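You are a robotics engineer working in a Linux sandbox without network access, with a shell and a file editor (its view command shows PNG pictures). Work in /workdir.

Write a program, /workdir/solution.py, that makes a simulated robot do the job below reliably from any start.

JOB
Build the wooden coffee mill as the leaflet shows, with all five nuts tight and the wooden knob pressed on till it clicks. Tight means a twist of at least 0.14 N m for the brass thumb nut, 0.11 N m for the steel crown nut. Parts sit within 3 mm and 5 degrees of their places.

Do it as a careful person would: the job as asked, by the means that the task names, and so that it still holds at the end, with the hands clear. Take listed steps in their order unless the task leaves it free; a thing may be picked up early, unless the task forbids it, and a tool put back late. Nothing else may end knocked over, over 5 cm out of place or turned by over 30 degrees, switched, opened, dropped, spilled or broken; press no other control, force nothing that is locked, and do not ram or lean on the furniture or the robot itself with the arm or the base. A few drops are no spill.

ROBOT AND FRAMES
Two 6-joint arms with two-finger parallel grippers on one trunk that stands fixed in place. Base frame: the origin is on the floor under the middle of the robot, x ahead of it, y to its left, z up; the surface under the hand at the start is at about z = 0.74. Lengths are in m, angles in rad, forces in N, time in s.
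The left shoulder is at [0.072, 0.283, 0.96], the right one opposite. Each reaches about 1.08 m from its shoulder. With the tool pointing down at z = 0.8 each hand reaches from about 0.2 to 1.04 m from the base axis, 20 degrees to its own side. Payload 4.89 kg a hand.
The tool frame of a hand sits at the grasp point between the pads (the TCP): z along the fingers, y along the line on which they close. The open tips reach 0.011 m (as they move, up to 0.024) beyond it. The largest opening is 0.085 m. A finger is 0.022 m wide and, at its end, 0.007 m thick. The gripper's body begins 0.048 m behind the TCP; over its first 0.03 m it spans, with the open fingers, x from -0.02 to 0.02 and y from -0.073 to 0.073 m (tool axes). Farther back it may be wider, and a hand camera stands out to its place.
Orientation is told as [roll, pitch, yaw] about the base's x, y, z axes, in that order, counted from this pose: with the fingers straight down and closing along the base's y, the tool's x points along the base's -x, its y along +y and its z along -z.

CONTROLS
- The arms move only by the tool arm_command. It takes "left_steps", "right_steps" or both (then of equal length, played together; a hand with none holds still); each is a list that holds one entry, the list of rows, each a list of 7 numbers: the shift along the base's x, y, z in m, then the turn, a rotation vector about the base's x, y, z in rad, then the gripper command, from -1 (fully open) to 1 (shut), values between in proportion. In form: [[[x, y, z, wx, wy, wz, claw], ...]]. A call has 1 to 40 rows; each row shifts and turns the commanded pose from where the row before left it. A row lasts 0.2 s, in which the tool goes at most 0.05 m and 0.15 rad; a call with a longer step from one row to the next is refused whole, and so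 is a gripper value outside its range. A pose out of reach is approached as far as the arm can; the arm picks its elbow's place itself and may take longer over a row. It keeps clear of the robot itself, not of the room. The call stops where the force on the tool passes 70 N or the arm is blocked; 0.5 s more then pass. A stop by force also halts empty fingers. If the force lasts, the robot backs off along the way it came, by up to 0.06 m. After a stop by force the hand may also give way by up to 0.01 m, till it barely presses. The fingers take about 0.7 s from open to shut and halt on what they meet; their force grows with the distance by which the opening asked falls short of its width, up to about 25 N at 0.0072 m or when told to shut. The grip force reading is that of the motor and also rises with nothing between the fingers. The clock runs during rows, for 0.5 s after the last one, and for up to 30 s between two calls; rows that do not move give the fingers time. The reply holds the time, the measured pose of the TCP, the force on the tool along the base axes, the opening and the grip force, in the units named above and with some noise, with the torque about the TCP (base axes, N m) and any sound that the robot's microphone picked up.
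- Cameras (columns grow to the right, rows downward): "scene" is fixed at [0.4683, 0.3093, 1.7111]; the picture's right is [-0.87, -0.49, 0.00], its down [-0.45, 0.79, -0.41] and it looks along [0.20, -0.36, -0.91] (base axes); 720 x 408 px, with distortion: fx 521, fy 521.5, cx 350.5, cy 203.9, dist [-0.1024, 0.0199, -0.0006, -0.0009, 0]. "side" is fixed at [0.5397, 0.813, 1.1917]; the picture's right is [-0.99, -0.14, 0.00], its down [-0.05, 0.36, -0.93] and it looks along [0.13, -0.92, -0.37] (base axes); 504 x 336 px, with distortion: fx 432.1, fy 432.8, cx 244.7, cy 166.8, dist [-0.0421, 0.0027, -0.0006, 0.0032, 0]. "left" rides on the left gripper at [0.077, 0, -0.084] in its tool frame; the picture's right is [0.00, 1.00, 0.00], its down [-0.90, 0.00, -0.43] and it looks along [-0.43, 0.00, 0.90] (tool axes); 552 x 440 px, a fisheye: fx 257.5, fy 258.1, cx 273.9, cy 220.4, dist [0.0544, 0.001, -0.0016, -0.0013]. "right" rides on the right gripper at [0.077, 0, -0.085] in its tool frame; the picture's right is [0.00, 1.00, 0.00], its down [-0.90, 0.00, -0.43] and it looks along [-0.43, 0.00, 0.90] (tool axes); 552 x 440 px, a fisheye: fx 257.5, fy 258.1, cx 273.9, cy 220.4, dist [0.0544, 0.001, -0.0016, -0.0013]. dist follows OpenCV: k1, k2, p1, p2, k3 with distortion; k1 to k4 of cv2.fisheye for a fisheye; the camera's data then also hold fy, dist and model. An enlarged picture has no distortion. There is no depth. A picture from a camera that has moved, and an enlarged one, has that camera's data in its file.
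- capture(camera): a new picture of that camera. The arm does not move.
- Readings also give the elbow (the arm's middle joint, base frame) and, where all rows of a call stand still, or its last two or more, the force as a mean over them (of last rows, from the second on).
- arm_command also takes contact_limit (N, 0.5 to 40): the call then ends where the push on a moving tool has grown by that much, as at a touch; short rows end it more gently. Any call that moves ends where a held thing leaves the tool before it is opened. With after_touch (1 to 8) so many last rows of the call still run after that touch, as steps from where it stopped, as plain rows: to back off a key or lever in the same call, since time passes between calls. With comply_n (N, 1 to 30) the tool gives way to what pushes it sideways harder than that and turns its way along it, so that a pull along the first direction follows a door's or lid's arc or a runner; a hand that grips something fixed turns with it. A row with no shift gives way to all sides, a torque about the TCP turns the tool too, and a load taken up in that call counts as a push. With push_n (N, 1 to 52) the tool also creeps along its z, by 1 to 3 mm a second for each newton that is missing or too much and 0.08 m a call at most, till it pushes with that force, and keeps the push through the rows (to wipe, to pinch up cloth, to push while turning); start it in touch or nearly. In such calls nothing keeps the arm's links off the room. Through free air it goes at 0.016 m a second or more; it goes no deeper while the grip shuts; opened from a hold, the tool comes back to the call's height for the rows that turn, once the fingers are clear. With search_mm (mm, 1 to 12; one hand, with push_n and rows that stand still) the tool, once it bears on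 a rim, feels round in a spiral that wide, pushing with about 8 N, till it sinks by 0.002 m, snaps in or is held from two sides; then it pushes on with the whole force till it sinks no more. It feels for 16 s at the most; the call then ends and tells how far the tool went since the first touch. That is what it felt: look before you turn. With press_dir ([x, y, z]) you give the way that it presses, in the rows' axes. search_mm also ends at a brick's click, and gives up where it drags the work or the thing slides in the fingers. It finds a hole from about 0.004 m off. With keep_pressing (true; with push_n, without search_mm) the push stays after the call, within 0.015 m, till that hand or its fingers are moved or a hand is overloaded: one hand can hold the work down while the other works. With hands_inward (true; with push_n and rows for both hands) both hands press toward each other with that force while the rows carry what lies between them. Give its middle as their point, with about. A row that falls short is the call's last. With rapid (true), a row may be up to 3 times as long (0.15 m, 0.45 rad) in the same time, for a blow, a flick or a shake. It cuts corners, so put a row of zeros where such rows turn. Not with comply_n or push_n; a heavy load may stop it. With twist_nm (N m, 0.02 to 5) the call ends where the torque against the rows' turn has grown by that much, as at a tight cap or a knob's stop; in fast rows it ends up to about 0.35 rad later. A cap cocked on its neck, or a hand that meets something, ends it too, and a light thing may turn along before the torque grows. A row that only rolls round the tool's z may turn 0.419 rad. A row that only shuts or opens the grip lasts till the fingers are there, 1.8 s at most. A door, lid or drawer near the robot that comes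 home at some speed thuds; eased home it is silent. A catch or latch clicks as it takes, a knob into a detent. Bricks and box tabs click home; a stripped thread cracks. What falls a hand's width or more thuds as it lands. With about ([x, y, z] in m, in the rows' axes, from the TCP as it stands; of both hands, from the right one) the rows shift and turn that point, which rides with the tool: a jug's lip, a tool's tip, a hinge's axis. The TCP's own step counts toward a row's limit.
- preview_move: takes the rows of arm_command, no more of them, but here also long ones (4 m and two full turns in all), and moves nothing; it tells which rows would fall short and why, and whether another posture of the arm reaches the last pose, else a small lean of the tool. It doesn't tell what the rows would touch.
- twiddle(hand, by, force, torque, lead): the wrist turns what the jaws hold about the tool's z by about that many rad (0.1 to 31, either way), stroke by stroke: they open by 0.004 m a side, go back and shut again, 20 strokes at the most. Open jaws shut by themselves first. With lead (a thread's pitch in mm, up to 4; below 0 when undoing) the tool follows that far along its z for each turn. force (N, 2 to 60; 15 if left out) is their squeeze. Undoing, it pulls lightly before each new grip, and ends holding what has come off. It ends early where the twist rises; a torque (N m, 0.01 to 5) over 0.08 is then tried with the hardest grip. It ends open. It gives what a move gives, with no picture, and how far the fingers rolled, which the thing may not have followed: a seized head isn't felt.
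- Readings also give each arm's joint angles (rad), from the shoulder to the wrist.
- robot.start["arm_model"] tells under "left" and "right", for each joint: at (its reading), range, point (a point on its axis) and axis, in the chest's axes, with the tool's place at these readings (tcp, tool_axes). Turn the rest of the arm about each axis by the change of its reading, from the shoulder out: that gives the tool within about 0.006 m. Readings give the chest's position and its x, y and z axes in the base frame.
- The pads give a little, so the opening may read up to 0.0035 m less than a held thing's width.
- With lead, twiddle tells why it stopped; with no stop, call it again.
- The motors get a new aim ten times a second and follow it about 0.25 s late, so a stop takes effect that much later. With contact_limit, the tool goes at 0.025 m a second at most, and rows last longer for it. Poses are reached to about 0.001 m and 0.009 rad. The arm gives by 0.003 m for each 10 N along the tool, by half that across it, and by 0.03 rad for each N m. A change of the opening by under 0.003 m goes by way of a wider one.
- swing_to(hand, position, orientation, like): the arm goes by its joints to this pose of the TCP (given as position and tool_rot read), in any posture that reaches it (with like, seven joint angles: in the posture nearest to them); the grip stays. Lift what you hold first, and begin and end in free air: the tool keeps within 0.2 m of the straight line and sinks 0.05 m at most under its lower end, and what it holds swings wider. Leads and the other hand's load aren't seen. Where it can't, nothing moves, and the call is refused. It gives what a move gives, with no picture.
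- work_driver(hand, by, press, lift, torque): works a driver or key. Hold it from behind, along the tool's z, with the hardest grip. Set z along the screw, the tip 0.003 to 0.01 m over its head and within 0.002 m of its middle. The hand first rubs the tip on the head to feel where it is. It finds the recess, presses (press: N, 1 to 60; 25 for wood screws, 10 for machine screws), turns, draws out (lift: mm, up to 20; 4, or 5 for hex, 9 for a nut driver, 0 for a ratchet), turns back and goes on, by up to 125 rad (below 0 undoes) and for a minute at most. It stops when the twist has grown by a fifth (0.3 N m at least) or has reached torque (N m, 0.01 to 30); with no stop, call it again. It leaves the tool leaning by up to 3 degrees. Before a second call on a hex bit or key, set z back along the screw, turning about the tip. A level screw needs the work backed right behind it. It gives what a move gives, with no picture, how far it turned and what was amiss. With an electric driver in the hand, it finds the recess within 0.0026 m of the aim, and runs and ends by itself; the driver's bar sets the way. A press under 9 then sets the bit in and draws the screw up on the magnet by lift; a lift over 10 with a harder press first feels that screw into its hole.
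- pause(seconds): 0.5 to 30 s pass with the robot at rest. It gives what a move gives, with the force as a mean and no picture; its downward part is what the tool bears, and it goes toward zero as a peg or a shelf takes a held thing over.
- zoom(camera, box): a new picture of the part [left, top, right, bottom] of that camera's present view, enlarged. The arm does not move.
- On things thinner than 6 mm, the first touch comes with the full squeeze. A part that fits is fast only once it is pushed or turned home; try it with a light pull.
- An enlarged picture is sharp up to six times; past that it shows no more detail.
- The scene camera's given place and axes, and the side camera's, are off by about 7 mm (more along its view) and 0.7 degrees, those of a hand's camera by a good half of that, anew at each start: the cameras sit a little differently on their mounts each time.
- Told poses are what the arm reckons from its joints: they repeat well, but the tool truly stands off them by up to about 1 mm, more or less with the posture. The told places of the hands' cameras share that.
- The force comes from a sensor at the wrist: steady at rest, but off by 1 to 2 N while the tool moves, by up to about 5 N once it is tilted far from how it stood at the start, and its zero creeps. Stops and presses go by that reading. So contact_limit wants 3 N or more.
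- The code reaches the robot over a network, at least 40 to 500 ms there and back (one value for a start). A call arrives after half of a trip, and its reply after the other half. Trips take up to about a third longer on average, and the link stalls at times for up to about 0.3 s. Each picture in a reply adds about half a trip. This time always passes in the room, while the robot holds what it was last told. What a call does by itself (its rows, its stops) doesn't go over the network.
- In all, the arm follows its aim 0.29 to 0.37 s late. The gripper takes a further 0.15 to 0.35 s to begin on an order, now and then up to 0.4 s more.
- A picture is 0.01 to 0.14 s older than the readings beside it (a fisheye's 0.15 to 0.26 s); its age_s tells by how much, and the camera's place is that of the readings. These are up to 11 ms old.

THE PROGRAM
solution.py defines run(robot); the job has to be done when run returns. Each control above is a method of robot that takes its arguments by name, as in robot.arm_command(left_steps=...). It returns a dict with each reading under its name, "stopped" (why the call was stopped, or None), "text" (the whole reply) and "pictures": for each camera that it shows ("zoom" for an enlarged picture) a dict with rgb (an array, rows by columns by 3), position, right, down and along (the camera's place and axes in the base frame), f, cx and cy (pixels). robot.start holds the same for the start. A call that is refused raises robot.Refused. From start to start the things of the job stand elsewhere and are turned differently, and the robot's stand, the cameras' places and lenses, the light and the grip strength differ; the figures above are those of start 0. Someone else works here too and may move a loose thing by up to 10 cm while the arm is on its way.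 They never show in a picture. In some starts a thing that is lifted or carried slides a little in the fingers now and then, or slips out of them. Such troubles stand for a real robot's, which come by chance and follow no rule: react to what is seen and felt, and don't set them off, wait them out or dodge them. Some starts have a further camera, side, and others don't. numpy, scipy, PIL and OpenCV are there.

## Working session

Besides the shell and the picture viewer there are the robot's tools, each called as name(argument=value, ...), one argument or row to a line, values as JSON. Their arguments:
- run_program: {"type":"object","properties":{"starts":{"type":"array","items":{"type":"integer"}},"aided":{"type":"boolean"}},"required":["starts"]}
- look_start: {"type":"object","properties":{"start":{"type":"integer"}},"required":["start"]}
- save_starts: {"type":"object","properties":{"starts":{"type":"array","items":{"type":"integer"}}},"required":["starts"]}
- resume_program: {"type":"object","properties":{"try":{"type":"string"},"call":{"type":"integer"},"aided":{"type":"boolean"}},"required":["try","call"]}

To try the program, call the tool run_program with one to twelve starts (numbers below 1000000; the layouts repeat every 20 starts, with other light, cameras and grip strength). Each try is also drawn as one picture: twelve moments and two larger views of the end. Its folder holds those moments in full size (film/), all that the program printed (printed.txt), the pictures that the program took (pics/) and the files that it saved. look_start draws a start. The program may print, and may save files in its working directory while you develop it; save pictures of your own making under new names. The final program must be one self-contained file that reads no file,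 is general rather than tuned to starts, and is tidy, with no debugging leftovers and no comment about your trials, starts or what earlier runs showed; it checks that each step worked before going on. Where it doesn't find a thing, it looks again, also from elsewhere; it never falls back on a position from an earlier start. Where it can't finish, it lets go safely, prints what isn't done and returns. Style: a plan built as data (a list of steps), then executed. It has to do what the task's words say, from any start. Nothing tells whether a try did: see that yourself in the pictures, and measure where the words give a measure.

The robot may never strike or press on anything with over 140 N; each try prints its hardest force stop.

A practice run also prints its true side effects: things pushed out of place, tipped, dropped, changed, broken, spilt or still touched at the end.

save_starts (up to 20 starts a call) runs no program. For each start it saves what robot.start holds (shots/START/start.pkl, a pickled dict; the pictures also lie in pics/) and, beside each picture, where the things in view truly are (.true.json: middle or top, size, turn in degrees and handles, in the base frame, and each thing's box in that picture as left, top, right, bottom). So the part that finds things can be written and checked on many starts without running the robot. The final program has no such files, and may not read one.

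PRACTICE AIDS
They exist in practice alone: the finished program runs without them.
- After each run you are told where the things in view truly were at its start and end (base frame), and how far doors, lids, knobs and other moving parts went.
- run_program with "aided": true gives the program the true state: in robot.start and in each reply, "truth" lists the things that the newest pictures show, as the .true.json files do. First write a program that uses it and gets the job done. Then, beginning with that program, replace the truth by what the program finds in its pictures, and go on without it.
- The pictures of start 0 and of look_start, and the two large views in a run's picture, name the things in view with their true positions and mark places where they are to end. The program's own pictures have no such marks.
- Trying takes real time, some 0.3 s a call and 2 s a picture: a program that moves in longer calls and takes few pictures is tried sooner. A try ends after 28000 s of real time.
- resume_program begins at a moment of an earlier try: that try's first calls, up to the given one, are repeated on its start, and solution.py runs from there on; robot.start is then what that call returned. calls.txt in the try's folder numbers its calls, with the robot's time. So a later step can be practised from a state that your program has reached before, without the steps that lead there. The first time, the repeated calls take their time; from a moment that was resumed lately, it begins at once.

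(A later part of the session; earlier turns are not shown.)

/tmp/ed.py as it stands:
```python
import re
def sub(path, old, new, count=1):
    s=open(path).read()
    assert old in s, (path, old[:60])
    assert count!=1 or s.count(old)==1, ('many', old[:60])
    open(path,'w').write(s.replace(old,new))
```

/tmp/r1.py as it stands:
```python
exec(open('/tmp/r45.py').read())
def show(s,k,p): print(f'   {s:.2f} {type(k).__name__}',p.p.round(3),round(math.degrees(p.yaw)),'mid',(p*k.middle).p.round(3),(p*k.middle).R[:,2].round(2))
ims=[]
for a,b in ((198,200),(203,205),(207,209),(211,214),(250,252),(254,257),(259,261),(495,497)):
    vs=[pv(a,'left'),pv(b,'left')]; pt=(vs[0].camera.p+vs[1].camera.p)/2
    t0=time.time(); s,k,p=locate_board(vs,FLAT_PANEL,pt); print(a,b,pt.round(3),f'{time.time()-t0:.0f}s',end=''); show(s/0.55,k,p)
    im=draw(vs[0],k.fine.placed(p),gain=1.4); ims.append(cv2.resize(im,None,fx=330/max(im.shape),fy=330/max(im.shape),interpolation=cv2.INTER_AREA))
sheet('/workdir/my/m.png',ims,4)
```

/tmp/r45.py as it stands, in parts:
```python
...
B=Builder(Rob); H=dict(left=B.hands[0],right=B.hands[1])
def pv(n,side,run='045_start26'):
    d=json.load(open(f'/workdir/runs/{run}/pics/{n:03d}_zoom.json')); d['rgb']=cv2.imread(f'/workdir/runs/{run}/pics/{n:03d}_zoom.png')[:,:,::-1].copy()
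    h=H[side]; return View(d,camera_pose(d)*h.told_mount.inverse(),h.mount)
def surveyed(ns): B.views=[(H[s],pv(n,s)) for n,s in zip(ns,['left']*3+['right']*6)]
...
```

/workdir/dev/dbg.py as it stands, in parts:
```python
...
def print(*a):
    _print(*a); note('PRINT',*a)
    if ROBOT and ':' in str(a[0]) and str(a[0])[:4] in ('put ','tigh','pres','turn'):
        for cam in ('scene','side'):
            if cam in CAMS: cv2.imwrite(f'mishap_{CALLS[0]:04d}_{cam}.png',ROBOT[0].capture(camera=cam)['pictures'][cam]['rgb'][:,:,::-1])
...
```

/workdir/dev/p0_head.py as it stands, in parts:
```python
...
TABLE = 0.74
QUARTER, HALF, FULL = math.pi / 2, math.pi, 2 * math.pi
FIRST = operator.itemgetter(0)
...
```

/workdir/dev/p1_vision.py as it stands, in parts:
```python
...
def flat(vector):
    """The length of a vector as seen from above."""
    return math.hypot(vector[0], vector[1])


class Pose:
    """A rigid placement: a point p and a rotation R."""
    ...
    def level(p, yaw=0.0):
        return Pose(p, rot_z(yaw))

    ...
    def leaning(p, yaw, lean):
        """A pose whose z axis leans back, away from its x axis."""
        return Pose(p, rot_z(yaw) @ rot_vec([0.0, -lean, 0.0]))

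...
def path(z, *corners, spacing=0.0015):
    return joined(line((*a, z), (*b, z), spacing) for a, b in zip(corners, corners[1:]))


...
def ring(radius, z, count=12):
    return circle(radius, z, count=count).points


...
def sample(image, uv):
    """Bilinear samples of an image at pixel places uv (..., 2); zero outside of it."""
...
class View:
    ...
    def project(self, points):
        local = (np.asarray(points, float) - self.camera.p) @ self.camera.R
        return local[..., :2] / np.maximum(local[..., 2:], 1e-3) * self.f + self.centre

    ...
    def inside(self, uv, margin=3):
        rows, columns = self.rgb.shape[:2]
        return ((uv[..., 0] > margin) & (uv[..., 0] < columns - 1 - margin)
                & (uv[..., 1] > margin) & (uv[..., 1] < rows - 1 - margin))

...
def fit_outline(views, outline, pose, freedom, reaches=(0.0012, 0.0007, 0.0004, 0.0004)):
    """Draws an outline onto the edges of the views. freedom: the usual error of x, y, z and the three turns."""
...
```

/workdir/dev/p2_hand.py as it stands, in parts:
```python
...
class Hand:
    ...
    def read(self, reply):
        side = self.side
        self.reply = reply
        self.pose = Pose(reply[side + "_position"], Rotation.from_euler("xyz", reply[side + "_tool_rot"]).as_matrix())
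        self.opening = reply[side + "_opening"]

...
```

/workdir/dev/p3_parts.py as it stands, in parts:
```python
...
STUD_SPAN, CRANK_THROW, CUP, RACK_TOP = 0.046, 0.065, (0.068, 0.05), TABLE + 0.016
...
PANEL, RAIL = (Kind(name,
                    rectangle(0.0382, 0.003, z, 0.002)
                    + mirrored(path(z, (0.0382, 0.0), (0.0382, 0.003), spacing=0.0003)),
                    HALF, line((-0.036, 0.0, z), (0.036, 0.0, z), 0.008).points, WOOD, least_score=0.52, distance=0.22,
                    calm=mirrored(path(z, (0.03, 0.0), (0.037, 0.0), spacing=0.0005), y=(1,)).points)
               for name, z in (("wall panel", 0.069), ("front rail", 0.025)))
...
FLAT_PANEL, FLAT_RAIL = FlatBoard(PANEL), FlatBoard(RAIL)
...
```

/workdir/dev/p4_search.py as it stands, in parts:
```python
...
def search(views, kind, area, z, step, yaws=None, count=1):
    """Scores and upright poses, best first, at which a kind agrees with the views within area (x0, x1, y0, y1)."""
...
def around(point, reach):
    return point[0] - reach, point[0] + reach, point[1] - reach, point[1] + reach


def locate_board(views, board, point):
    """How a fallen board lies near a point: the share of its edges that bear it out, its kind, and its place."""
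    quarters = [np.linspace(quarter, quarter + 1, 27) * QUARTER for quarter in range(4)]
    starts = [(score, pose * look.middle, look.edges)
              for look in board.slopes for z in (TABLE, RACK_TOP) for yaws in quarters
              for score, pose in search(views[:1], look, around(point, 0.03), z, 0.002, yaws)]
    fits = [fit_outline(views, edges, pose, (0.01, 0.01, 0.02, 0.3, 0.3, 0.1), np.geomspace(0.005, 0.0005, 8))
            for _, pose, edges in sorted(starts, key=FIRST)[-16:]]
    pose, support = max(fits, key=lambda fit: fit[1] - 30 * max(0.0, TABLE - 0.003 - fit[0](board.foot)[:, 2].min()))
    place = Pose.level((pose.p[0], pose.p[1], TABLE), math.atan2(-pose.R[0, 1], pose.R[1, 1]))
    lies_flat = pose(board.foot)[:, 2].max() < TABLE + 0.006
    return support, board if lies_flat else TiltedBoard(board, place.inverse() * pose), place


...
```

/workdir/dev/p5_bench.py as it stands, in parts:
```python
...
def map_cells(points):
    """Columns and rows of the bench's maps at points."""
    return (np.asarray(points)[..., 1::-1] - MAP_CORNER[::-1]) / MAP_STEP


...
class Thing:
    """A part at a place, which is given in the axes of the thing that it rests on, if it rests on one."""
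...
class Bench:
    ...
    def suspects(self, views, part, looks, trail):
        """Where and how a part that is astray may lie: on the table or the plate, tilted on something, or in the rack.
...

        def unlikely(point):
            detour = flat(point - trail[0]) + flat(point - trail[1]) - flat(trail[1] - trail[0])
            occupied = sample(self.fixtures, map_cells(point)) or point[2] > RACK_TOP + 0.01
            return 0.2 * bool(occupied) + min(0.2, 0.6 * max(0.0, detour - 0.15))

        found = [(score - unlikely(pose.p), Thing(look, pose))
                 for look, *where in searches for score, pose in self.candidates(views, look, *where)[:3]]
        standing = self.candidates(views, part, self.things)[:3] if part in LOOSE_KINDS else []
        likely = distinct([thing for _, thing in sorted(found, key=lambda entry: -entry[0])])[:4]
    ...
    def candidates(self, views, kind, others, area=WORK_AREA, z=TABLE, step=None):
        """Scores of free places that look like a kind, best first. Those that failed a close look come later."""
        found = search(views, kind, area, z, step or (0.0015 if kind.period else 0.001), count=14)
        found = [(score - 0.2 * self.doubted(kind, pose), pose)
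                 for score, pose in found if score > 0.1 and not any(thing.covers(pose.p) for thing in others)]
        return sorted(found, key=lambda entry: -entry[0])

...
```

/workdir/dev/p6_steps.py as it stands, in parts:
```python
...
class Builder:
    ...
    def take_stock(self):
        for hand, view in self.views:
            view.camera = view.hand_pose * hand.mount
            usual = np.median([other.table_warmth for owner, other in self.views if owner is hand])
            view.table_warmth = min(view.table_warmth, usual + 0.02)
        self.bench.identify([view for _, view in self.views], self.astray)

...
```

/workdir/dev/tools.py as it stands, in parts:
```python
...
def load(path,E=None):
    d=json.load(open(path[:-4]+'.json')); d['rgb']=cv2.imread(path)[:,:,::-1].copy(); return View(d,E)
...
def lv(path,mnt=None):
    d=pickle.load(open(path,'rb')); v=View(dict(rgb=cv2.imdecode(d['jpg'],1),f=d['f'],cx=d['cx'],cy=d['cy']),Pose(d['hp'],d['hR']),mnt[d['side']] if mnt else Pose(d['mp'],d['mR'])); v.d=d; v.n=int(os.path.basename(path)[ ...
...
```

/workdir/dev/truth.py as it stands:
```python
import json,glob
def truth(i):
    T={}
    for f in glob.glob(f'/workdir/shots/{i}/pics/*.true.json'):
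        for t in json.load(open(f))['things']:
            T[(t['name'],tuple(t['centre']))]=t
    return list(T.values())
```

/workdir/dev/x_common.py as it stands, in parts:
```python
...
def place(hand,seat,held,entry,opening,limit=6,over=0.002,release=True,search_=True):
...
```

View /workdir/my/m.png

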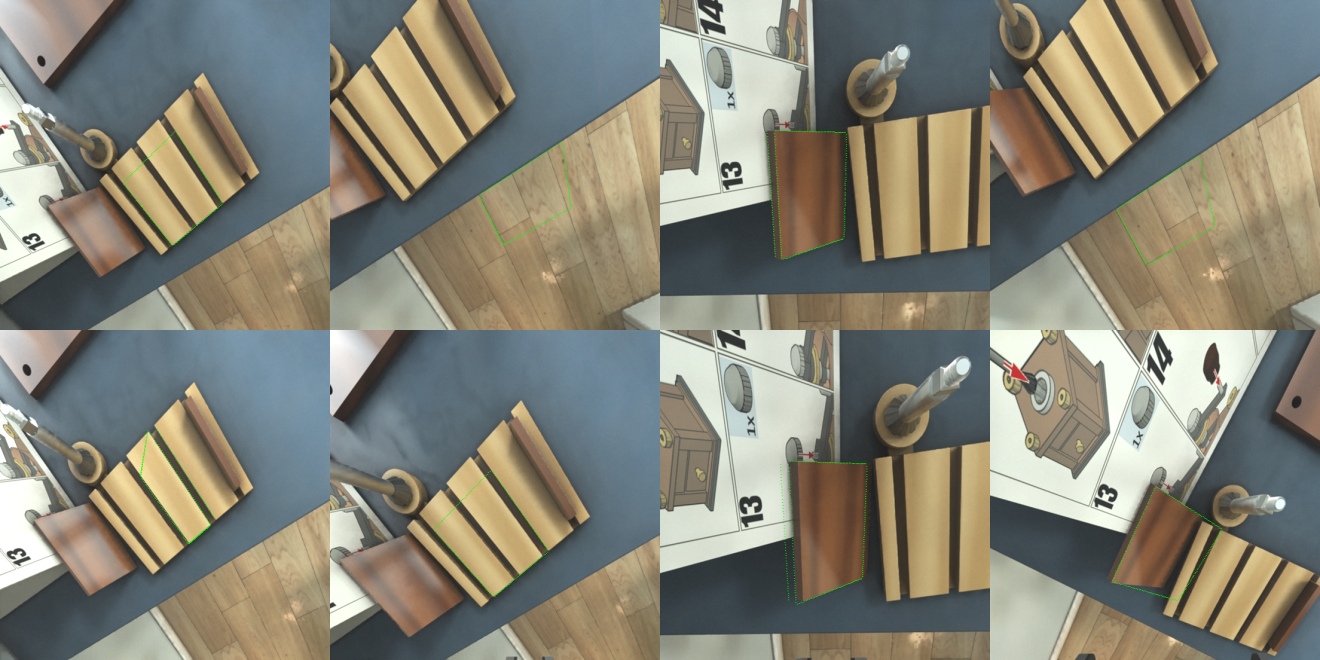

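```bash
cd /workdir && head -30 /tmp/k2.py; cat > /tmp/h1.py <<'E'
exec(open('/workdir/dev/tools.py').read())
rows=[]
for d in sorted(glob.glob('/workdir/runs/0*_start*')):
    if d.split('/')[-1][:3] not in ('008','009','010','021','022','023','024','025','032','033','036','037','038','039'): continue
    i=int(d.split('start')[1]); fs=sorted(glob.glob(d+'/v*.pkl'))[:9]
    if len(fs)<9: continue
    L=pickle.load(open(f'/workdir/my/stock{i%20}.pkl','rb'))[0]; P={n:Pose.level(p,y) for n,p,y in L}
    vs=[lv(f) for f in fs]
    if (vs[0].camera.p[2])<1.1: continue
    o={}
    for v in vs:
        sm=np.log(cv2.GaussianBlur(v.rgb.astype(np.float32),(0,0),1.5)+10)
        for n,pts in (('top plate',ring(0.035,0.01,24)),('frame',ring(0.02,0.014,24)),('rack',np.array([(x,y,0.016) for x in (-0.044,0.044) for y in np.r_[-0.04,-0.032,-0.004,0.004,0.032,0.04]]))):
            uv=v.project(P[n](pts))
            if v.inside(uv).all():
                c=sample(sm,uv); a=c[:,0]-c[:,1]; b=c[:,1]-c[:,2]
                rows.append((i,v.d['side'][0],n,np.median(a),np.median(b),v.table_warmth,np.median(c.mean(1))))
pickle.dump(rows,open('/tmp/h1.pkl','wb'))
import matplotlib; matplotlib.use('Agg'); import matplotlib.pyplot as plt
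for n,c in (('top plate','r'),('frame','m'),('rack','y')):
    R=np.array([r[3:] for r in rows if r[2]==n]); plt.plot(R[:,1],R[:,0],c+'.'); print(n,len(R),np.percentile(R[:,0]-0.5*R[:,1],[0,5,50,95,100]).round(2))
plt.xlabel('G/B');plt.ylabel('R/G');plt.grid();plt.savefig('/workdir/my/m.png',dpi=80)
E
python3 /tmp/h1.py
```

```text
exec(open('/workdir/dev/tools.py').read())
def views_of(i):
    if i<20: return survey_views(i)
    vs=[lv(p) for p in sorted(glob.glob(glob.glob(f'/workdir/runs/0*_start{i}')[0 if i!=23 else 0]+'/v*.pkl') if False else glob.glob(sorted(glob.glob(f'/workdir/runs/0*_start{i}'))[0]+'/v*.pkl'))[:9]]
    for side in ('left','right'):
        own=[v for v in vs if v.d['side']==side]; m=np.median([v.table_warmth for v in own])
        for v in own: v.table_warmth=min(v.table_warmth,m+0.02)
    return vs
STARTS=list(range(20))+[20,21,22,23,24,29,32,35,36]
def best_view(vs,p):
    def inward(v):
        u=v.project(p); r,c=v.rgb.shape[:2]; return min(u[0],c-u[0],u[1],r-u[1])
    return max(vs,key=inward)
TRUE={0:(.741,.125),1:(.75,-.09),2:(.596,-.215),3:(.435,-.091),4:(.517,-.333),5:(.536,-.273),6:(.589,-.135),7:(.371,.063),8:(.611,-.281),9:(.604,-.156),10:(.391,-.139),11:(.537,-.256),12:(.468,.083),13:(.475,-.095),14:(.757,-.257),15:(.534,-.34),16:(.692,-.235),17:(.633,-.126),18:(.569,-.36),19:(.629,-.077)}Traceback (most recent call last):
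  File "/tmp/h1.py", line 19, in <module>
    import matplotlib; matplotlib.use('Agg'); import matplotlib.pyplot as plt
    ^^^^^^^^^^^^^^^^^
ModuleNotFoundError: No module named 'matplotlib'
```

```bash
cd /workdir && cat > /tmp/h2.py <<'E'
import pickle,numpy as np
rows=pickle.load(open('/tmp/h1.pkl','rb'))
for n in ('top plate','frame','rack'):
    R=np.array([r[3:] for r in rows if r[2]==n]); print(n,len(R),'R/G',np.percentile(R[:,0],[0,5,50,95,100]).round(2),'G/B',np.percentile(R[:,1],[0,5,50,95,100]).round(2))
    for k in (0.5,0.7,1.0): print('   ',k,np.percentile(R[:,0]-k*R[:,1],[0,2,10,50,90,98,100]).round(2))
E
python3 /tmp/h2.py; cat > /tmp/h3.py <<'E'
exec(open('/tmp/r45.py').read())
def col(v,pts):
    c=sample(v.logarithm,v.project(pts)); a=c[:,0]-c[:,1]; b=c[:,1]-c[:,2]; return np.round([np.median(a),np.median(b),*np.percentile(a-0.7*b,[10,50,90])],2)
G=np.array([(x,y,0.006) for x in np.linspace(-.028,.028,9) for y in np.linspace(-.032,.032,9)])
true=Pose.leaning((0.844,0.21,0.767),math.radians(179),-0.9); print(true.R[:,2])
for n in (196,207,209,248,259,261,263,495,497): print(n,'panel',col(pv(n,'left'),true(G)),'rack',col(pv(n,'left'),Pose((0.755,0.219,0.752))(G)))
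print('floor',col(pv(203,'left'),Pose((0.697,0.335,0.76))(G)),col(pv(211,'left'),Pose((0.762,0.335,0.76))(G)))
E
python3 /tmp/h3.py
```

```text
top plate 38 R/G [0.05 0.11 0.23 0.3  0.32] G/B [0.01 0.07 0.16 0.22 0.27]
    0.5 [0.04 0.05 0.08 0.15 0.19 0.2  0.22]
    0.7 [0.04 0.04 0.06 0.12 0.15 0.17 0.18]
    1.0 [-0.01 -0.    0.02  0.07  0.11  0.12  0.13]
frame 39 R/G [0.08 0.11 0.26 0.33 0.49] G/B [0.06 0.07 0.2  0.27 0.4 ]
    0.5 [0.05 0.05 0.1  0.16 0.2  0.26 0.29]
    0.7 [0.03 0.04 0.06 0.12 0.16 0.21 0.21]
    1.0 [-0.    0.01  0.02  0.05  0.11  0.14  0.14]
rack 32 R/G [0.02 0.05 0.12 0.19 0.2 ] G/B [0.06 0.06 0.28 0.35 0.39]
    0.5 [-0.07 -0.07 -0.05 -0.    0.02  0.03  0.03]
    0.7 [-0.13 -0.12 -0.11 -0.06 -0.02  0.    0.01]
    1.0 [-0.22 -0.21 -0.2  -0.15 -0.06 -0.02 -0.01]
[-0.7832  0.0137  0.6216]
196 panel [0.28 0.22 0.09 0.12 0.14] rack [ 0.11  0.28 -0.1  -0.09 -0.01]
207 panel [0.26 0.22 0.08 0.1  0.13] rack [ 0.11  0.28 -0.1  -0.09 -0.02]
209 panel [0.28 0.22 0.1  0.12 0.14] rack [ 0.1   0.28 -0.1  -0.09 -0.01]
248 panel [0.28 0.23 0.09 0.11 0.14] rack [ 0.11  0.28 -0.1  -0.09 -0.01]
259 panel [0.27 0.22 0.08 0.11 0.13] rack [ 0.1   0.28 -0.1  -0.08  0.  ]
261 panel [0.28 0.23 0.09 0.11 0.14] rack [ 0.1   0.28 -0.1  -0.09  0.  ]
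263 panel [0.28 0.23 0.09 0.11 0.13] rack [ 0.1   0.28 -0.1  -0.08  0.  ]
495 panel [0.27 0.22 0.07 0.11 0.13] rack [ 0.11  0.28 -0.1  -0.08 -0.01]
497 panel [0.28 0.22 0.08 0.11 0.13] rack [ 0.1   0.28 -0.1  -0.09  0.  ]
floor [ 0.09  0.2  -0.07 -0.05 -0.02] [ 0.11  0.21 -0.06 -0.04 -0.02]
```

```bash
cd /workdir && sed -n '1,/^def search/p' dev/p4_search.py; grep -n "level_maps" dev/p*.py; sed -n '/def straighten/,/def set_down/p' dev/p6_steps.py; cat dev/pairs.py | head -30; grep -n "board " runs/02[6-9]*/log.txt runs/03[01]*/log.txt | grep "base False" | cut -c1-190 | head -30
```

```text
# ---------------------------------------------------------------- finding things

def level_maps(views, corner, shape, step, z):
    """What the views show on a level grid at height z: edge directions (complex, doubled), tints and edge strengths."""
    maps, cover = np.zeros((*shape, 4), np.float32), np.full((*shape, 1), 1e-9, np.float32)
    grid = np.array([[0.0, step, corner[0]], [step, 0.0, corner[1]], [0.0, 0.0, z]])
    for view in views:
        lens = np.array([[view.f, 0.0, view.centre[0]], [0.0, view.f, view.centre[1]], [0.0, 0.0, 1.0]])
        warp = lens @ view.camera.R.T @ (grid - np.outer(view.camera.p, (0, 0, 1)))
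        rows, columns = view.rgb.shape[:2]
        seen = np.array([[0, 0, 1], [columns, 0, 1], [columns, rows, 1], [0, rows, 1]]) @ np.linalg.inv(warp).T
        seen = seen[:, :2] / seen[:, 2:]
        left, top = np.clip(seen.min(0), 0, shape[::-1]).astype(int)
        right, bottom = np.clip(seen.max(0), 0, shape[::-1]).astype(int)
        if right - left < 8 or bottom - top < 8:
            continue

        def laid(image):
            patch = warp @ [[1, 0, left], [0, 1, top], [0, 0, 1]]
            return cv2.warpPerspective(image, patch, (right - left, bottom - top),
                                       flags=cv2.INTER_LINEAR | cv2.WARP_INVERSE_MAP, borderMode=cv2.BORDER_REPLICATE)

        pixels = step * view.f / (view.camera.p[2] - z)
        image = laid(cv2.GaussianBlur(view.logarithm, (0, 0), max(0.6 * pixels, 0.8)))
        field = doubled_angles(*(cv2.Sobel(image, cv2.CV_32F, *order) * 0.3 for order in ((0, 1), (1, 0))))
        unrest = np.hypot(field[..., 0], field[..., 1])
        field -= 0.7 * cv2.GaussianBlur(field, (0, 0), 3.0)
        inward = np.minimum.outer(*(np.minimum(np.arange(n), np.arange(n)[::-1]) for n in (rows, columns)))
        weight = laid(np.float32(inward / 50) ** 4)[..., None]
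        maps[top:bottom, left:right] += np.dstack([field, laid(view.tint()), unrest]) * weight
        cover[top:bottom, left:right] += weight
    maps /= cover
    return maps[..., 0] + 1j * maps[..., 1], maps[..., 2], maps[..., 3]


def search(views, kind, area, z, step, yaws=None, count=1):
dev/p4_search.py:5:def level_maps(views, corner, shape, step, z):
dev/p4_search.py:50:        layers.append((level_maps(views, corner, shape, step, z + height)[0], edges.points, wanted, 2))
dev/p4_search.py:52:        unrest = level_maps(views, corner, shape, step, z + kind.calm[0, 2])[2]
dev/p4_search.py:55:        tint = level_maps(views, corner, shape, step, z + kind.skin[0, 2])[1]
    def straighten(self, hand, thing):
        """Brings open fingers, and with them a part that leans in the rack, over the middle of its slot."""
        way = min(thing.base.pose(IN_THE_RACK[thing.kind]) - thing.pose.p, key=flat)
        shift = hand.pose.R[:, 1] * (hand.pose.R[:, 1] @ way)
        if flat(shift) > 0.003:
            hand.move(hand.aim.shifted(*shift), step=0.005)
            thing.put(thing.pose.shifted(*shift))

    def set_down(self, hand, pose):
exec(open('/workdir/dev/tools.py').read())
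import re
run=sys.argv[1]; log=open(glob.glob(f'runs/{run}*/log.txt')[0]).read()
loc={int(n) for n in re.findall(r'locate .* v(\d+) score',log)}
vs=[lv(p) for p in sorted(glob.glob(f'runs/{run}*/v*.pkl')) if int(p[-8:-4]) not in loc and int(p[-8:-4])>64]
ims=[];lb=[]
def d(p): return (Pose().twist_to(p)[[0,2,4]]*(1000,1000,57.3)).round(1)
for k,st in enumerate(PLAN):
    if st[1] is not Builder.mount: continue
    f=st[2]; K=f.kind; out=[]; r0=None; h0=None
    for v in [v for v in vs if v.d['tag']==f's{k}' and v.d['opening']<f.grip.width+0.003 and v.hand_pose.p[2]<1.03]:
        v.camera=Pose(v.d['mp'],v.d['mR'])
        (p,sup),h0=max(((track(v,K.fine.placed(h.inverse())),h) for h in ([h0] if h0 else f.grip.hand_poses(round(math.acos(min(1,v.hand_pose.R[2,2])),1)))),key=lambda e:e[0][1])
        out.append(f'v{v.n} {sup:.2f} '+(f'{d(p)}' if r0 is None else f'd{d(p*r0.inverse())}'))
        if r0 and len(sys.argv)>2:
            for z in (0.003,0.008):
                q,_=track(v,K.fine.placed(h0.inverse().shifted(z=z))); out.append(f'{d(q*Pose((0,0,z))*r0.inverse())}')
        r0=r0 or p
        ims.append(cv2.resize(draw(v,K.fine.placed(p*h0.inverse()),gain=1.2)[::-1,::-1],(184,184),interpolation=cv2.INTER_AREA)); lb.append(f'{v.n}')
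    if out: print(k,K.name[-6:],re.sub(' +',' ',' '.join(out)).replace('[ ','['))
sheet('my/m.png',ims,8,lb)
```

```bash
cd /workdir && python3 - <<'E'
import sys; sys.path.insert(0,'/tmp')
from ed import sub
p='dev/p4_search.py'
sub(p,'''def locate_board(views, board, point):
    """How a fallen board lies near a point: the share of its edges that bear it out, its kind, and its place."""
    quarters = [np.linspace(quarter, quarter + 1, 27) * QUARTER for quarter in range(4)]
    starts = [(score, pose * look.middle, look.edges)
              for look in board.slopes for z in (TABLE, RACK_TOP) for yaws in quarters
              for score, pose in search(views[:1], look, around(point, 0.03), z, 0.002, yaws)]
    fits = [fit_outline(views, edges, pose, (0.01, 0.01, 0.02, 0.3, 0.3, 0.1), np.geomspace(0.005, 0.0005, 8))
            for _, pose, edges in sorted(starts, key=FIRST)[-16:]]
    pose, support = max(fits, key=lambda fit: fit[1] - 30 * max(0.0, TABLE - 0.003 - fit[0](board.foot)[:, 2].min()))
''','''def paleness(views, points):
    """0 where the views show points mostly in the red of the mill's wood, 1 where they show none, as on the rack."""
    places = [(view, view.project(points)) for view in views]
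    colours = np.vstack([sample(view.logarithm, uv)[view.inside(uv)] for view, uv in places])
    return max(0.0, 1 - np.sum(colours @ (1.0, -1.7, 0.7) > 0.02) / (0.75 * len(colours) + 1e-9))


def locate_board(views, board, point):
    """How a fallen board lies near a point: how far its edges and colour bear it out, its kind, and its place."""
    quarters = [np.linspace(quarter, quarter + 1, 27) * QUARTER for quarter in range(4)]
    starts = [(score - 0.25 * paleness(views, pose(look.skin)), pose * look.middle, look.edges)
              for view in views for look in board.slopes for z in (TABLE, RACK_TOP) for yaws in quarters
              for score, pose in search([view], look, around(point, 0.03), z, 0.002, yaws)]
    fits = [fit_outline(views, edges, pose, (0.01, 0.01, 0.02, 0.3, 0.3, 0.1), np.geomspace(0.005, 0.0005, 8))
            for _, pose, edges in sorted(starts, key=FIRST)[-24:]]
    fits = [(pose, support * (1 - 0.5 * paleness(views, pose(board.skin)))) for pose, support in fits]
    pose, support = max(fits, key=lambda fit: fit[1] - 30 * max(0.0, TABLE - 0.003 - fit[0](board.foot)[:, 2].min()))
''')
p='dev/p5_bench.py'
sub(p,'''        def unlikely(point):
            detour = flat(point - trail[0]) + flat(point - trail[1]) - flat(trail[1] - trail[0])
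            occupied = sample(self.fixtures, map_cells(point)) or point[2] > RACK_TOP + 0.01
            return 0.2 * bool(occupied) + min(0.2, 0.6 * max(0.0, detour - 0.15))

        found = [(score - unlikely(pose.p), Thing(look, pose))
                 for look, *where in searches for score, pose in self.candidates(views, look, *where)[:3]]
''','''        def unlikely(look, pose):
            detour = flat(pose.p - trail[0]) + flat(pose.p - trail[1]) - flat(trail[1] - trail[0])
            occupied = sample(self.fixtures, map_cells(pose.p)) or pose.p[2] > RACK_TOP + 0.01
            pale = paleness(views, pose(look.skin)) if part in (PANEL, RAIL) else 0.0
            return 0.2 * bool(occupied) + min(0.2, 0.6 * max(0.0, detour - 0.15)) + 0.35 * pale

        found = [(score - unlikely(look, pose), Thing(look, pose))
                 for look, *where in searches for score, pose in self.candidates(views, look, *where)[:6]]
''')
E
cat > /tmp/r2.py <<'E'
exec(open('/tmp/r45.py').read())
S=[170, 172, 174, 178, 180, 182, 184, 186, 188, 222, 224, 226, 229, 231, 233, 235, 238, 240, 284, 286, 288, 291, 293, 295, 297, 299, 301, 341, 344, 346, 349, 351, 353, 355, 357, 359, 400, 403, 405, 408, 410, 412, 414, 416, 418, 459, 461, 463, 466, 469, 471, 473, 475, 477]
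S.remove(341)
k=int(sys.argv[1]); surveyed(S[9*k:9*k+9]); B.take_stock(); t0=time.time()
r=B.bench.suspects([v for _,v in B.views],PANEL,[PANEL,FLAT_PANEL],B.trail)
print(k,f'{time.time()-t0:.0f}s',[(type(t.kind).__name__[:4],t.pose.p.round(3).tolist(),round(math.degrees(t.pose.yaw))) for t in r])
E
nproc; (python3 /tmp/r1.py > /tmp/o1 &  for k in 0 1 2; do python3 /tmp/r2.py $k & done; wait); cat /tmp/o1
```

```text
2
2 15s [('Kind', [0.796, 0.215, 0.746], -83), ('Tilt', [0.838, 0.21, 0.756], 179), ('Tilt', [0.742, 0.21, 0.756], -177), ('Tilt', [0.725, 0.295, 0.756], 88), ('Tilt', [0.765, 0.292, 0.756], 88)]
1 15s [('Kind', [0.796, 0.213, 0.746], -83), ('Tilt', [0.835, 0.215, 0.756], -178), ('Tilt', [0.755, 0.225, 0.756], 4), ('Tilt', [0.885, 0.213, 0.756], 70), ('Tilt', [0.725, 0.198, 0.756], -173)]
0 13s [('Kind', [0.796, 0.213, 0.746], -83), ('Tilt', [0.842, 0.21, 0.756], -3), ('Tilt', [0.742, 0.208, 0.756], -177), ('Tilt', [0.765, 0.292, 0.756], 88), ('Tilt', [0.725, 0.292, 0.756], 88)]
198 200 [0.742 0.209 1.038] 23s   0.60 TiltedBoard [0.755 0.219 0.74 ] 7 mid [0.755 0.219 0.761] [-0.02 -0.    1.  ]
203 205 [0.724 0.295 1.026] 20s   0.43 TiltedBoard [0.721 0.331 0.74 ] 90 mid [0.721 0.331 0.768] [0.03 0.26 0.97]
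207 209 [0.829 0.21  1.014] 10s   1.02 TiltedBoard [0.845 0.21  0.74 ] 179 mid [0.845 0.21  0.769] [-0.81  0.01  0.58]
211 214 [0.765 0.295 1.026] 9s   0.43 TiltedBoard [0.762 0.328 0.74 ] 90 mid [0.762 0.328 0.784] [0.   0.37 0.93]
250 252 [0.742 0.223 1.038] 9s   0.53 TiltedBoard [0.737 0.218 0.74 ] 7 mid [0.737 0.218 0.782] [0.92 0.12 0.38]
254 257 [0.724 0.2   0.972] 10s   0.60 TiltedBoard [0.746 0.199 0.74 ] -173 mid [0.746 0.199 0.772] [-0.95 -0.1   0.3 ]
259 261 [0.845 0.209 0.984] 10s   0.96 TiltedBoard [0.848 0.21  0.74 ] 179 mid [0.848 0.21  0.772] [-0.78  0.02  0.62]
495 497 [0.844 0.21  0.972] 10s   0.82 TiltedBoard [0.843 0.21  0.74 ] 180 mid [0.843 0.21  0.769] [-0.65  0.01  0.76]
```

```bash
cd /workdir; ls dev bak4; wc -l dev/p*.py; cat dev/build.sh; cat dev/p4_search.py
```

```text
bak4:
final1.py
final2.py
p0_head.py
p1_vision.py
p2_hand.py
p3_parts.py
p4_search.py
p5_bench.py
p6_steps.py
p7_plan.py

dev:
F0.pkl
build.sh
cal0.pkl
cal_an.py
cand0.pkl
cand10.pkl
cfg.py
cfg_drops.py
cfg_drops2.py
cfg_slip.py
cfg_test.py
dbg.py
end.py
geo1.py
geo2.py
geo3.py
geo4.py
lg.sh
lib0.py
mock.py
mont.py
notes.sh
off.py
p0_head.py
p1_vision.py
p2_hand.py
p3_parts.py
p4_search.py
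p5_bench.py
p6_steps.py
p7_plan.py
pairs.py
sh.py
t.py
t2.py
t_survey.py
tools.py
truth.py
x1.py
x10.py
x2.py
x3.py
x4.py
x5.py
x6.py
x7.py
x8.py
x9.py
x_common.py
   27 dev/p0_head.py
  243 dev/p1_vision.py
  197 dev/p2_hand.py
  213 dev/p3_parts.py
  148 dev/p4_search.py
  207 dev/p5_bench.py
  724 dev/p6_steps.py
   89 dev/p7_plan.py
   21 dev/pairs.py
 1869 total
#!/bin/bash
cd /workdir; cat dev/p[0-9]_*.py > solution.py; for f in "$@"; do cat dev/$f.py >> solution.py; done; python3 -m py_compile solution.py && wc -l solution.py


# ---------------------------------------------------------------- finding things

def level_maps(views, corner, shape, step, z):
    """What the views show on a level grid at height z: edge directions (complex, doubled), tints and edge strengths."""
    maps, cover = np.zeros((*shape, 4), np.float32), np.full((*shape, 1), 1e-9, np.float32)
    grid = np.array([[0.0, step, corner[0]], [step, 0.0, corner[1]], [0.0, 0.0, z]])
    for view in views:
        lens = np.array([[view.f, 0.0, view.centre[0]], [0.0, view.f, view.centre[1]], [0.0, 0.0, 1.0]])
        warp = lens @ view.camera.R.T @ (grid - np.outer(view.camera.p, (0, 0, 1)))
        rows, columns = view.rgb.shape[:2]
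        seen = np.array([[0, 0, 1], [columns, 0, 1], [columns, rows, 1], [0, rows, 1]]) @ np.linalg.inv(warp).T
        seen = seen[:, :2] / seen[:, 2:]
        left, top = np.clip(seen.min(0), 0, shape[::-1]).astype(int)
        right, bottom = np.clip(seen.max(0), 0, shape[::-1]).astype(int)
        if right - left < 8 or bottom - top < 8:
            continue

        def laid(image):
            patch = warp @ [[1, 0, left], [0, 1, top], [0, 0, 1]]
            return cv2.warpPerspective(image, patch, (right - left, bottom - top),
                                       flags=cv2.INTER_LINEAR | cv2.WARP_INVERSE_MAP, borderMode=cv2.BORDER_REPLICATE)

        pixels = step * view.f / (view.camera.p[2] - z)
        image = laid(cv2.GaussianBlur(view.logarithm, (0, 0), max(0.6 * pixels, 0.8)))
        field = doubled_angles(*(cv2.Sobel(image, cv2.CV_32F, *order) * 0.3 for order in ((0, 1), (1, 0))))
        unrest = np.hypot(field[..., 0], field[..., 1])
        field -= 0.7 * cv2.GaussianBlur(field, (0, 0), 3.0)
        inward = np.minimum.outer(*(np.minimum(np.arange(n), np.arange(n)[::-1]) for n in (rows, columns)))
        weight = laid(np.float32(inward / 50) ** 4)[..., None]
        maps[top:bottom, left:right] += np.dstack([field, laid(view.tint()), unrest]) * weight
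        cover[top:bottom, left:right] += weight
    maps /= cover
    return maps[..., 0] + 1j * maps[..., 1], maps[..., 2], maps[..., 3]


def search(views, kind, area, z, step, yaws=None, count=1):
    """Scores and upright poses, best first, at which a kind agrees with the views within area (x0, x1, y0, y1)."""
    if yaws is None:
        yaws = np.arange(0.0, kind.period, 1.5 * step / kind.radius) if kind.period else [0.0]
    half = math.ceil((1.08 * kind.radius + 0.005) / step) + 1
    size = [round((area[k + 1] - area[k]) / step) + 1 for k in (0, 2)]
    shape = tuple(fft.next_fast_len(length + 2 * half) for length in size)
    corner = np.array([area[0], area[2]]) - half * step
    layers = []
    for height in set(kind.outline.points[:, 2]):
        edges = kind.outline.only(kind.outline.points[:, 2] == height)
        wanted = -(edges.tangents[:, 0] + 1j * edges.tangents[:, 1]) ** 2 / len(kind.outline)
        layers.append((level_maps(views, corner, shape, step, z + height)[0], edges.points, wanted, 2))
    if kind.calm is not None:
        unrest = level_maps(views, corner, shape, step, z + kind.calm[0, 2])[2]
        layers.append((unrest, kind.calm, -0.5 / len(kind.calm), 0))
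    if kind.tints:
        tint = level_maps(views, corner, shape, step, z + kind.skin[0, 2])[1]
        (low, high), around = kind.tints, kind.surroundings()
        fitting = np.interp(tint, (low - 0.1, low + 0.1, high, high + 0.2), (0, 1, 1, 0))
        layers.append((fitting, kind.skin, 0.3 / len(kind.skin), 0))
        if z < TABLE + 0.001:
            layers.append((np.interp(tint, (0.1, 0.3), (0, 1)), around, -0.3 / len(around), 0))
    layers = [(fft.fft2(image.astype(np.complex64)), *rest) for image, *rest in layers]
    best, best_yaw = np.full(size, -1.0, np.float32), np.zeros(size)
    for yaw in yaws:
        product = 0.0
        for spectrum, points, weights, order in layers:
            kernel = np.zeros((2 * half + 1, 2 * half + 1), np.complex64)
            cells = np.rint(points @ rot_z(yaw)[:2].T / step).astype(int) + half
            np.add.at(kernel, tuple(cells.T), weights * np.exp(1j * order * yaw))
            product += spectrum * fft.fft(fft.fft(kernel, shape[0], 0), shape[1], 1).conj()
        score = fft.ifft2(product).real[:size[0], :size[1]]
        best_yaw[score > best] = yaw
        best = np.maximum(best, score)
    found = []
    for _ in range(count):
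        i, j = np.unravel_index(best.argmax(), best.shape)
        found.append((float(best[i, j]), Pose.level((area[0] + i * step, area[2] + j * step, z), best_yaw[i, j])))
        cv2.circle(best, (int(j), int(i)), max(half // 2, round(0.015 / step)), -1.0, -1)
    return found


def locate(view, kind, guess, reach, turn=0.0):
    """The score and the exact pose of a kind in a view, within reach (m) and turn (rad) of a guess."""
    step = float(np.clip(min(kind.radius / 25, reach / 6), 0.00015, 0.001))
    turns = math.ceil(turn / min(0.05, 1.5 * step / kind.radius)) if kind.period else 0
    yaws = guess.yaw + np.linspace(-turn, turn, 2 * turns + 1) * (turns > 0)
    z = guess.p[2]
    score, pose = search([view], kind, around(guess.p, reach), z, step, yaws)[0]
    freedom = (0.003, 0.003, 0.003, 0.0, 0.0, 0.05 if turns else 0.0)
    pose = fit_outline([view], kind.fine, pose, freedom, np.geomspace(1.4 * step + 0.0001, 0.2 * step + 0.0002, 4))[0]
    ray = pose(kind.fine.points.mean(0)) - view.camera.p
    return score, pose.shifted(*(ray * (z - pose.p[2]) / ray[2]))


def around(point, reach):
    return point[0] - reach, point[0] + reach, point[1] - reach, point[1] + reach


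def paleness(views, points):
    """0 where the views show points mostly in the red of the mill's wood, 1 where they show none, as on the rack."""
    places = [(view, view.project(points)) for view in views]
    colours = np.vstack([sample(view.logarithm, uv)[view.inside(uv)] for view, uv in places])
    return max(0.0, 1 - np.sum(colours @ (1.0, -1.7, 0.7) > 0.02) / (0.75 * len(colours) + 1e-9))


def locate_board(views, board, point):
    """How a fallen board lies near a point: how far its edges and colour bear it out, its kind, and its place."""
    quarters = [np.linspace(quarter, quarter + 1, 27) * QUARTER for quarter in range(4)]
    starts = [(score - 0.25 * paleness(views, pose(look.skin)), pose * look.middle, look.edges)
              for view in views for look in board.slopes for z in (TABLE, RACK_TOP) for yaws in quarters
              for score, pose in search([view], look, around(point, 0.03), z, 0.002, yaws)]
    fits = [fit_outline(views, edges, pose, (0.01, 0.01, 0.02, 0.3, 0.3, 0.1), np.geomspace(0.005, 0.0005, 8))
            for _, pose, edges in sorted(starts, key=FIRST)[-24:]]
    fits = [(pose, support * (1 - 0.5 * paleness(views, pose(board.skin)))) for pose, support in fits]
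    pose, support = max(fits, key=lambda fit: fit[1] - 30 * max(0.0, TABLE - 0.003 - fit[0](board.foot)[:, 2].min()))
    place = Pose.level((pose.p[0], pose.p[1], TABLE), math.atan2(-pose.R[0, 1], pose.R[1, 1]))
    lies_flat = pose(board.foot)[:, 2].max() < TABLE + 0.006
    return support, board if lies_flat else TiltedBoard(board, place.inverse() * pose), place


def track(view, outline):
    """How an outline, given in the hand's axes like the view, has slid along the fingers and tipped between them."""
    shifts = np.outer(np.arange(-0.014, 0.005, 0.0003), UP)
    n = view.edge_places(outline)[1]
    telling = np.abs(n[:, 1]) + 0.1
    wanted = np.c_[n[:, 0] ** 2 - n[:, 1] ** 2, 2 * n[:, 0] * n[:, 1]] * (telling / telling.sum())[:, None]
    field = doubled_angles(*view.gradients(2.0))
    agreement = (sample(field, view.project(outline.points + shifts[:, None])) * wanted).sum((1, 2))
    scores = agreement - 12 * np.abs(shifts[:, 2])
    fits = [fit_outline([view], outline, start, (0.0003, 0.0005, 0.003, 0.0, 0.04, 0.0), (0.0009, 0.0006, 0.0004))
            for start in (Pose(), Pose(shifts[scores.argmax()]))]
    return max(fits, key=lambda fit: fit[1] - 15 * abs(fit[0].p[2]))


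LABEL_STRIP = np.dstack([*np.meshgrid(np.linspace(-0.028, 0.028, 141), np.linspace(-0.066, -0.056, 26)),
                         np.full((26, 141), 0.002)])


def label_contrast(view, strip):
    """How much the middle of a strip along the frame's edge stands out in white."""
    whiteness = sample(view.logarithm.min(2), view.project(strip))
    rise = (whiteness - np.median(whiteness, axis=1, keepdims=True)).max(0)
    return rise[50:91].mean() - np.r_[rise[:35], rise[-35:]].mean()


def padded(points, margin):
    """Points around the given ones, that much farther out on each side."""
    return np.vstack([np.reshape(points, (-1, 3)) + (a * margin, b * margin, 0.0)
                      for a in (-1, 0, 1) for b in (-1, 0, 1)])
```

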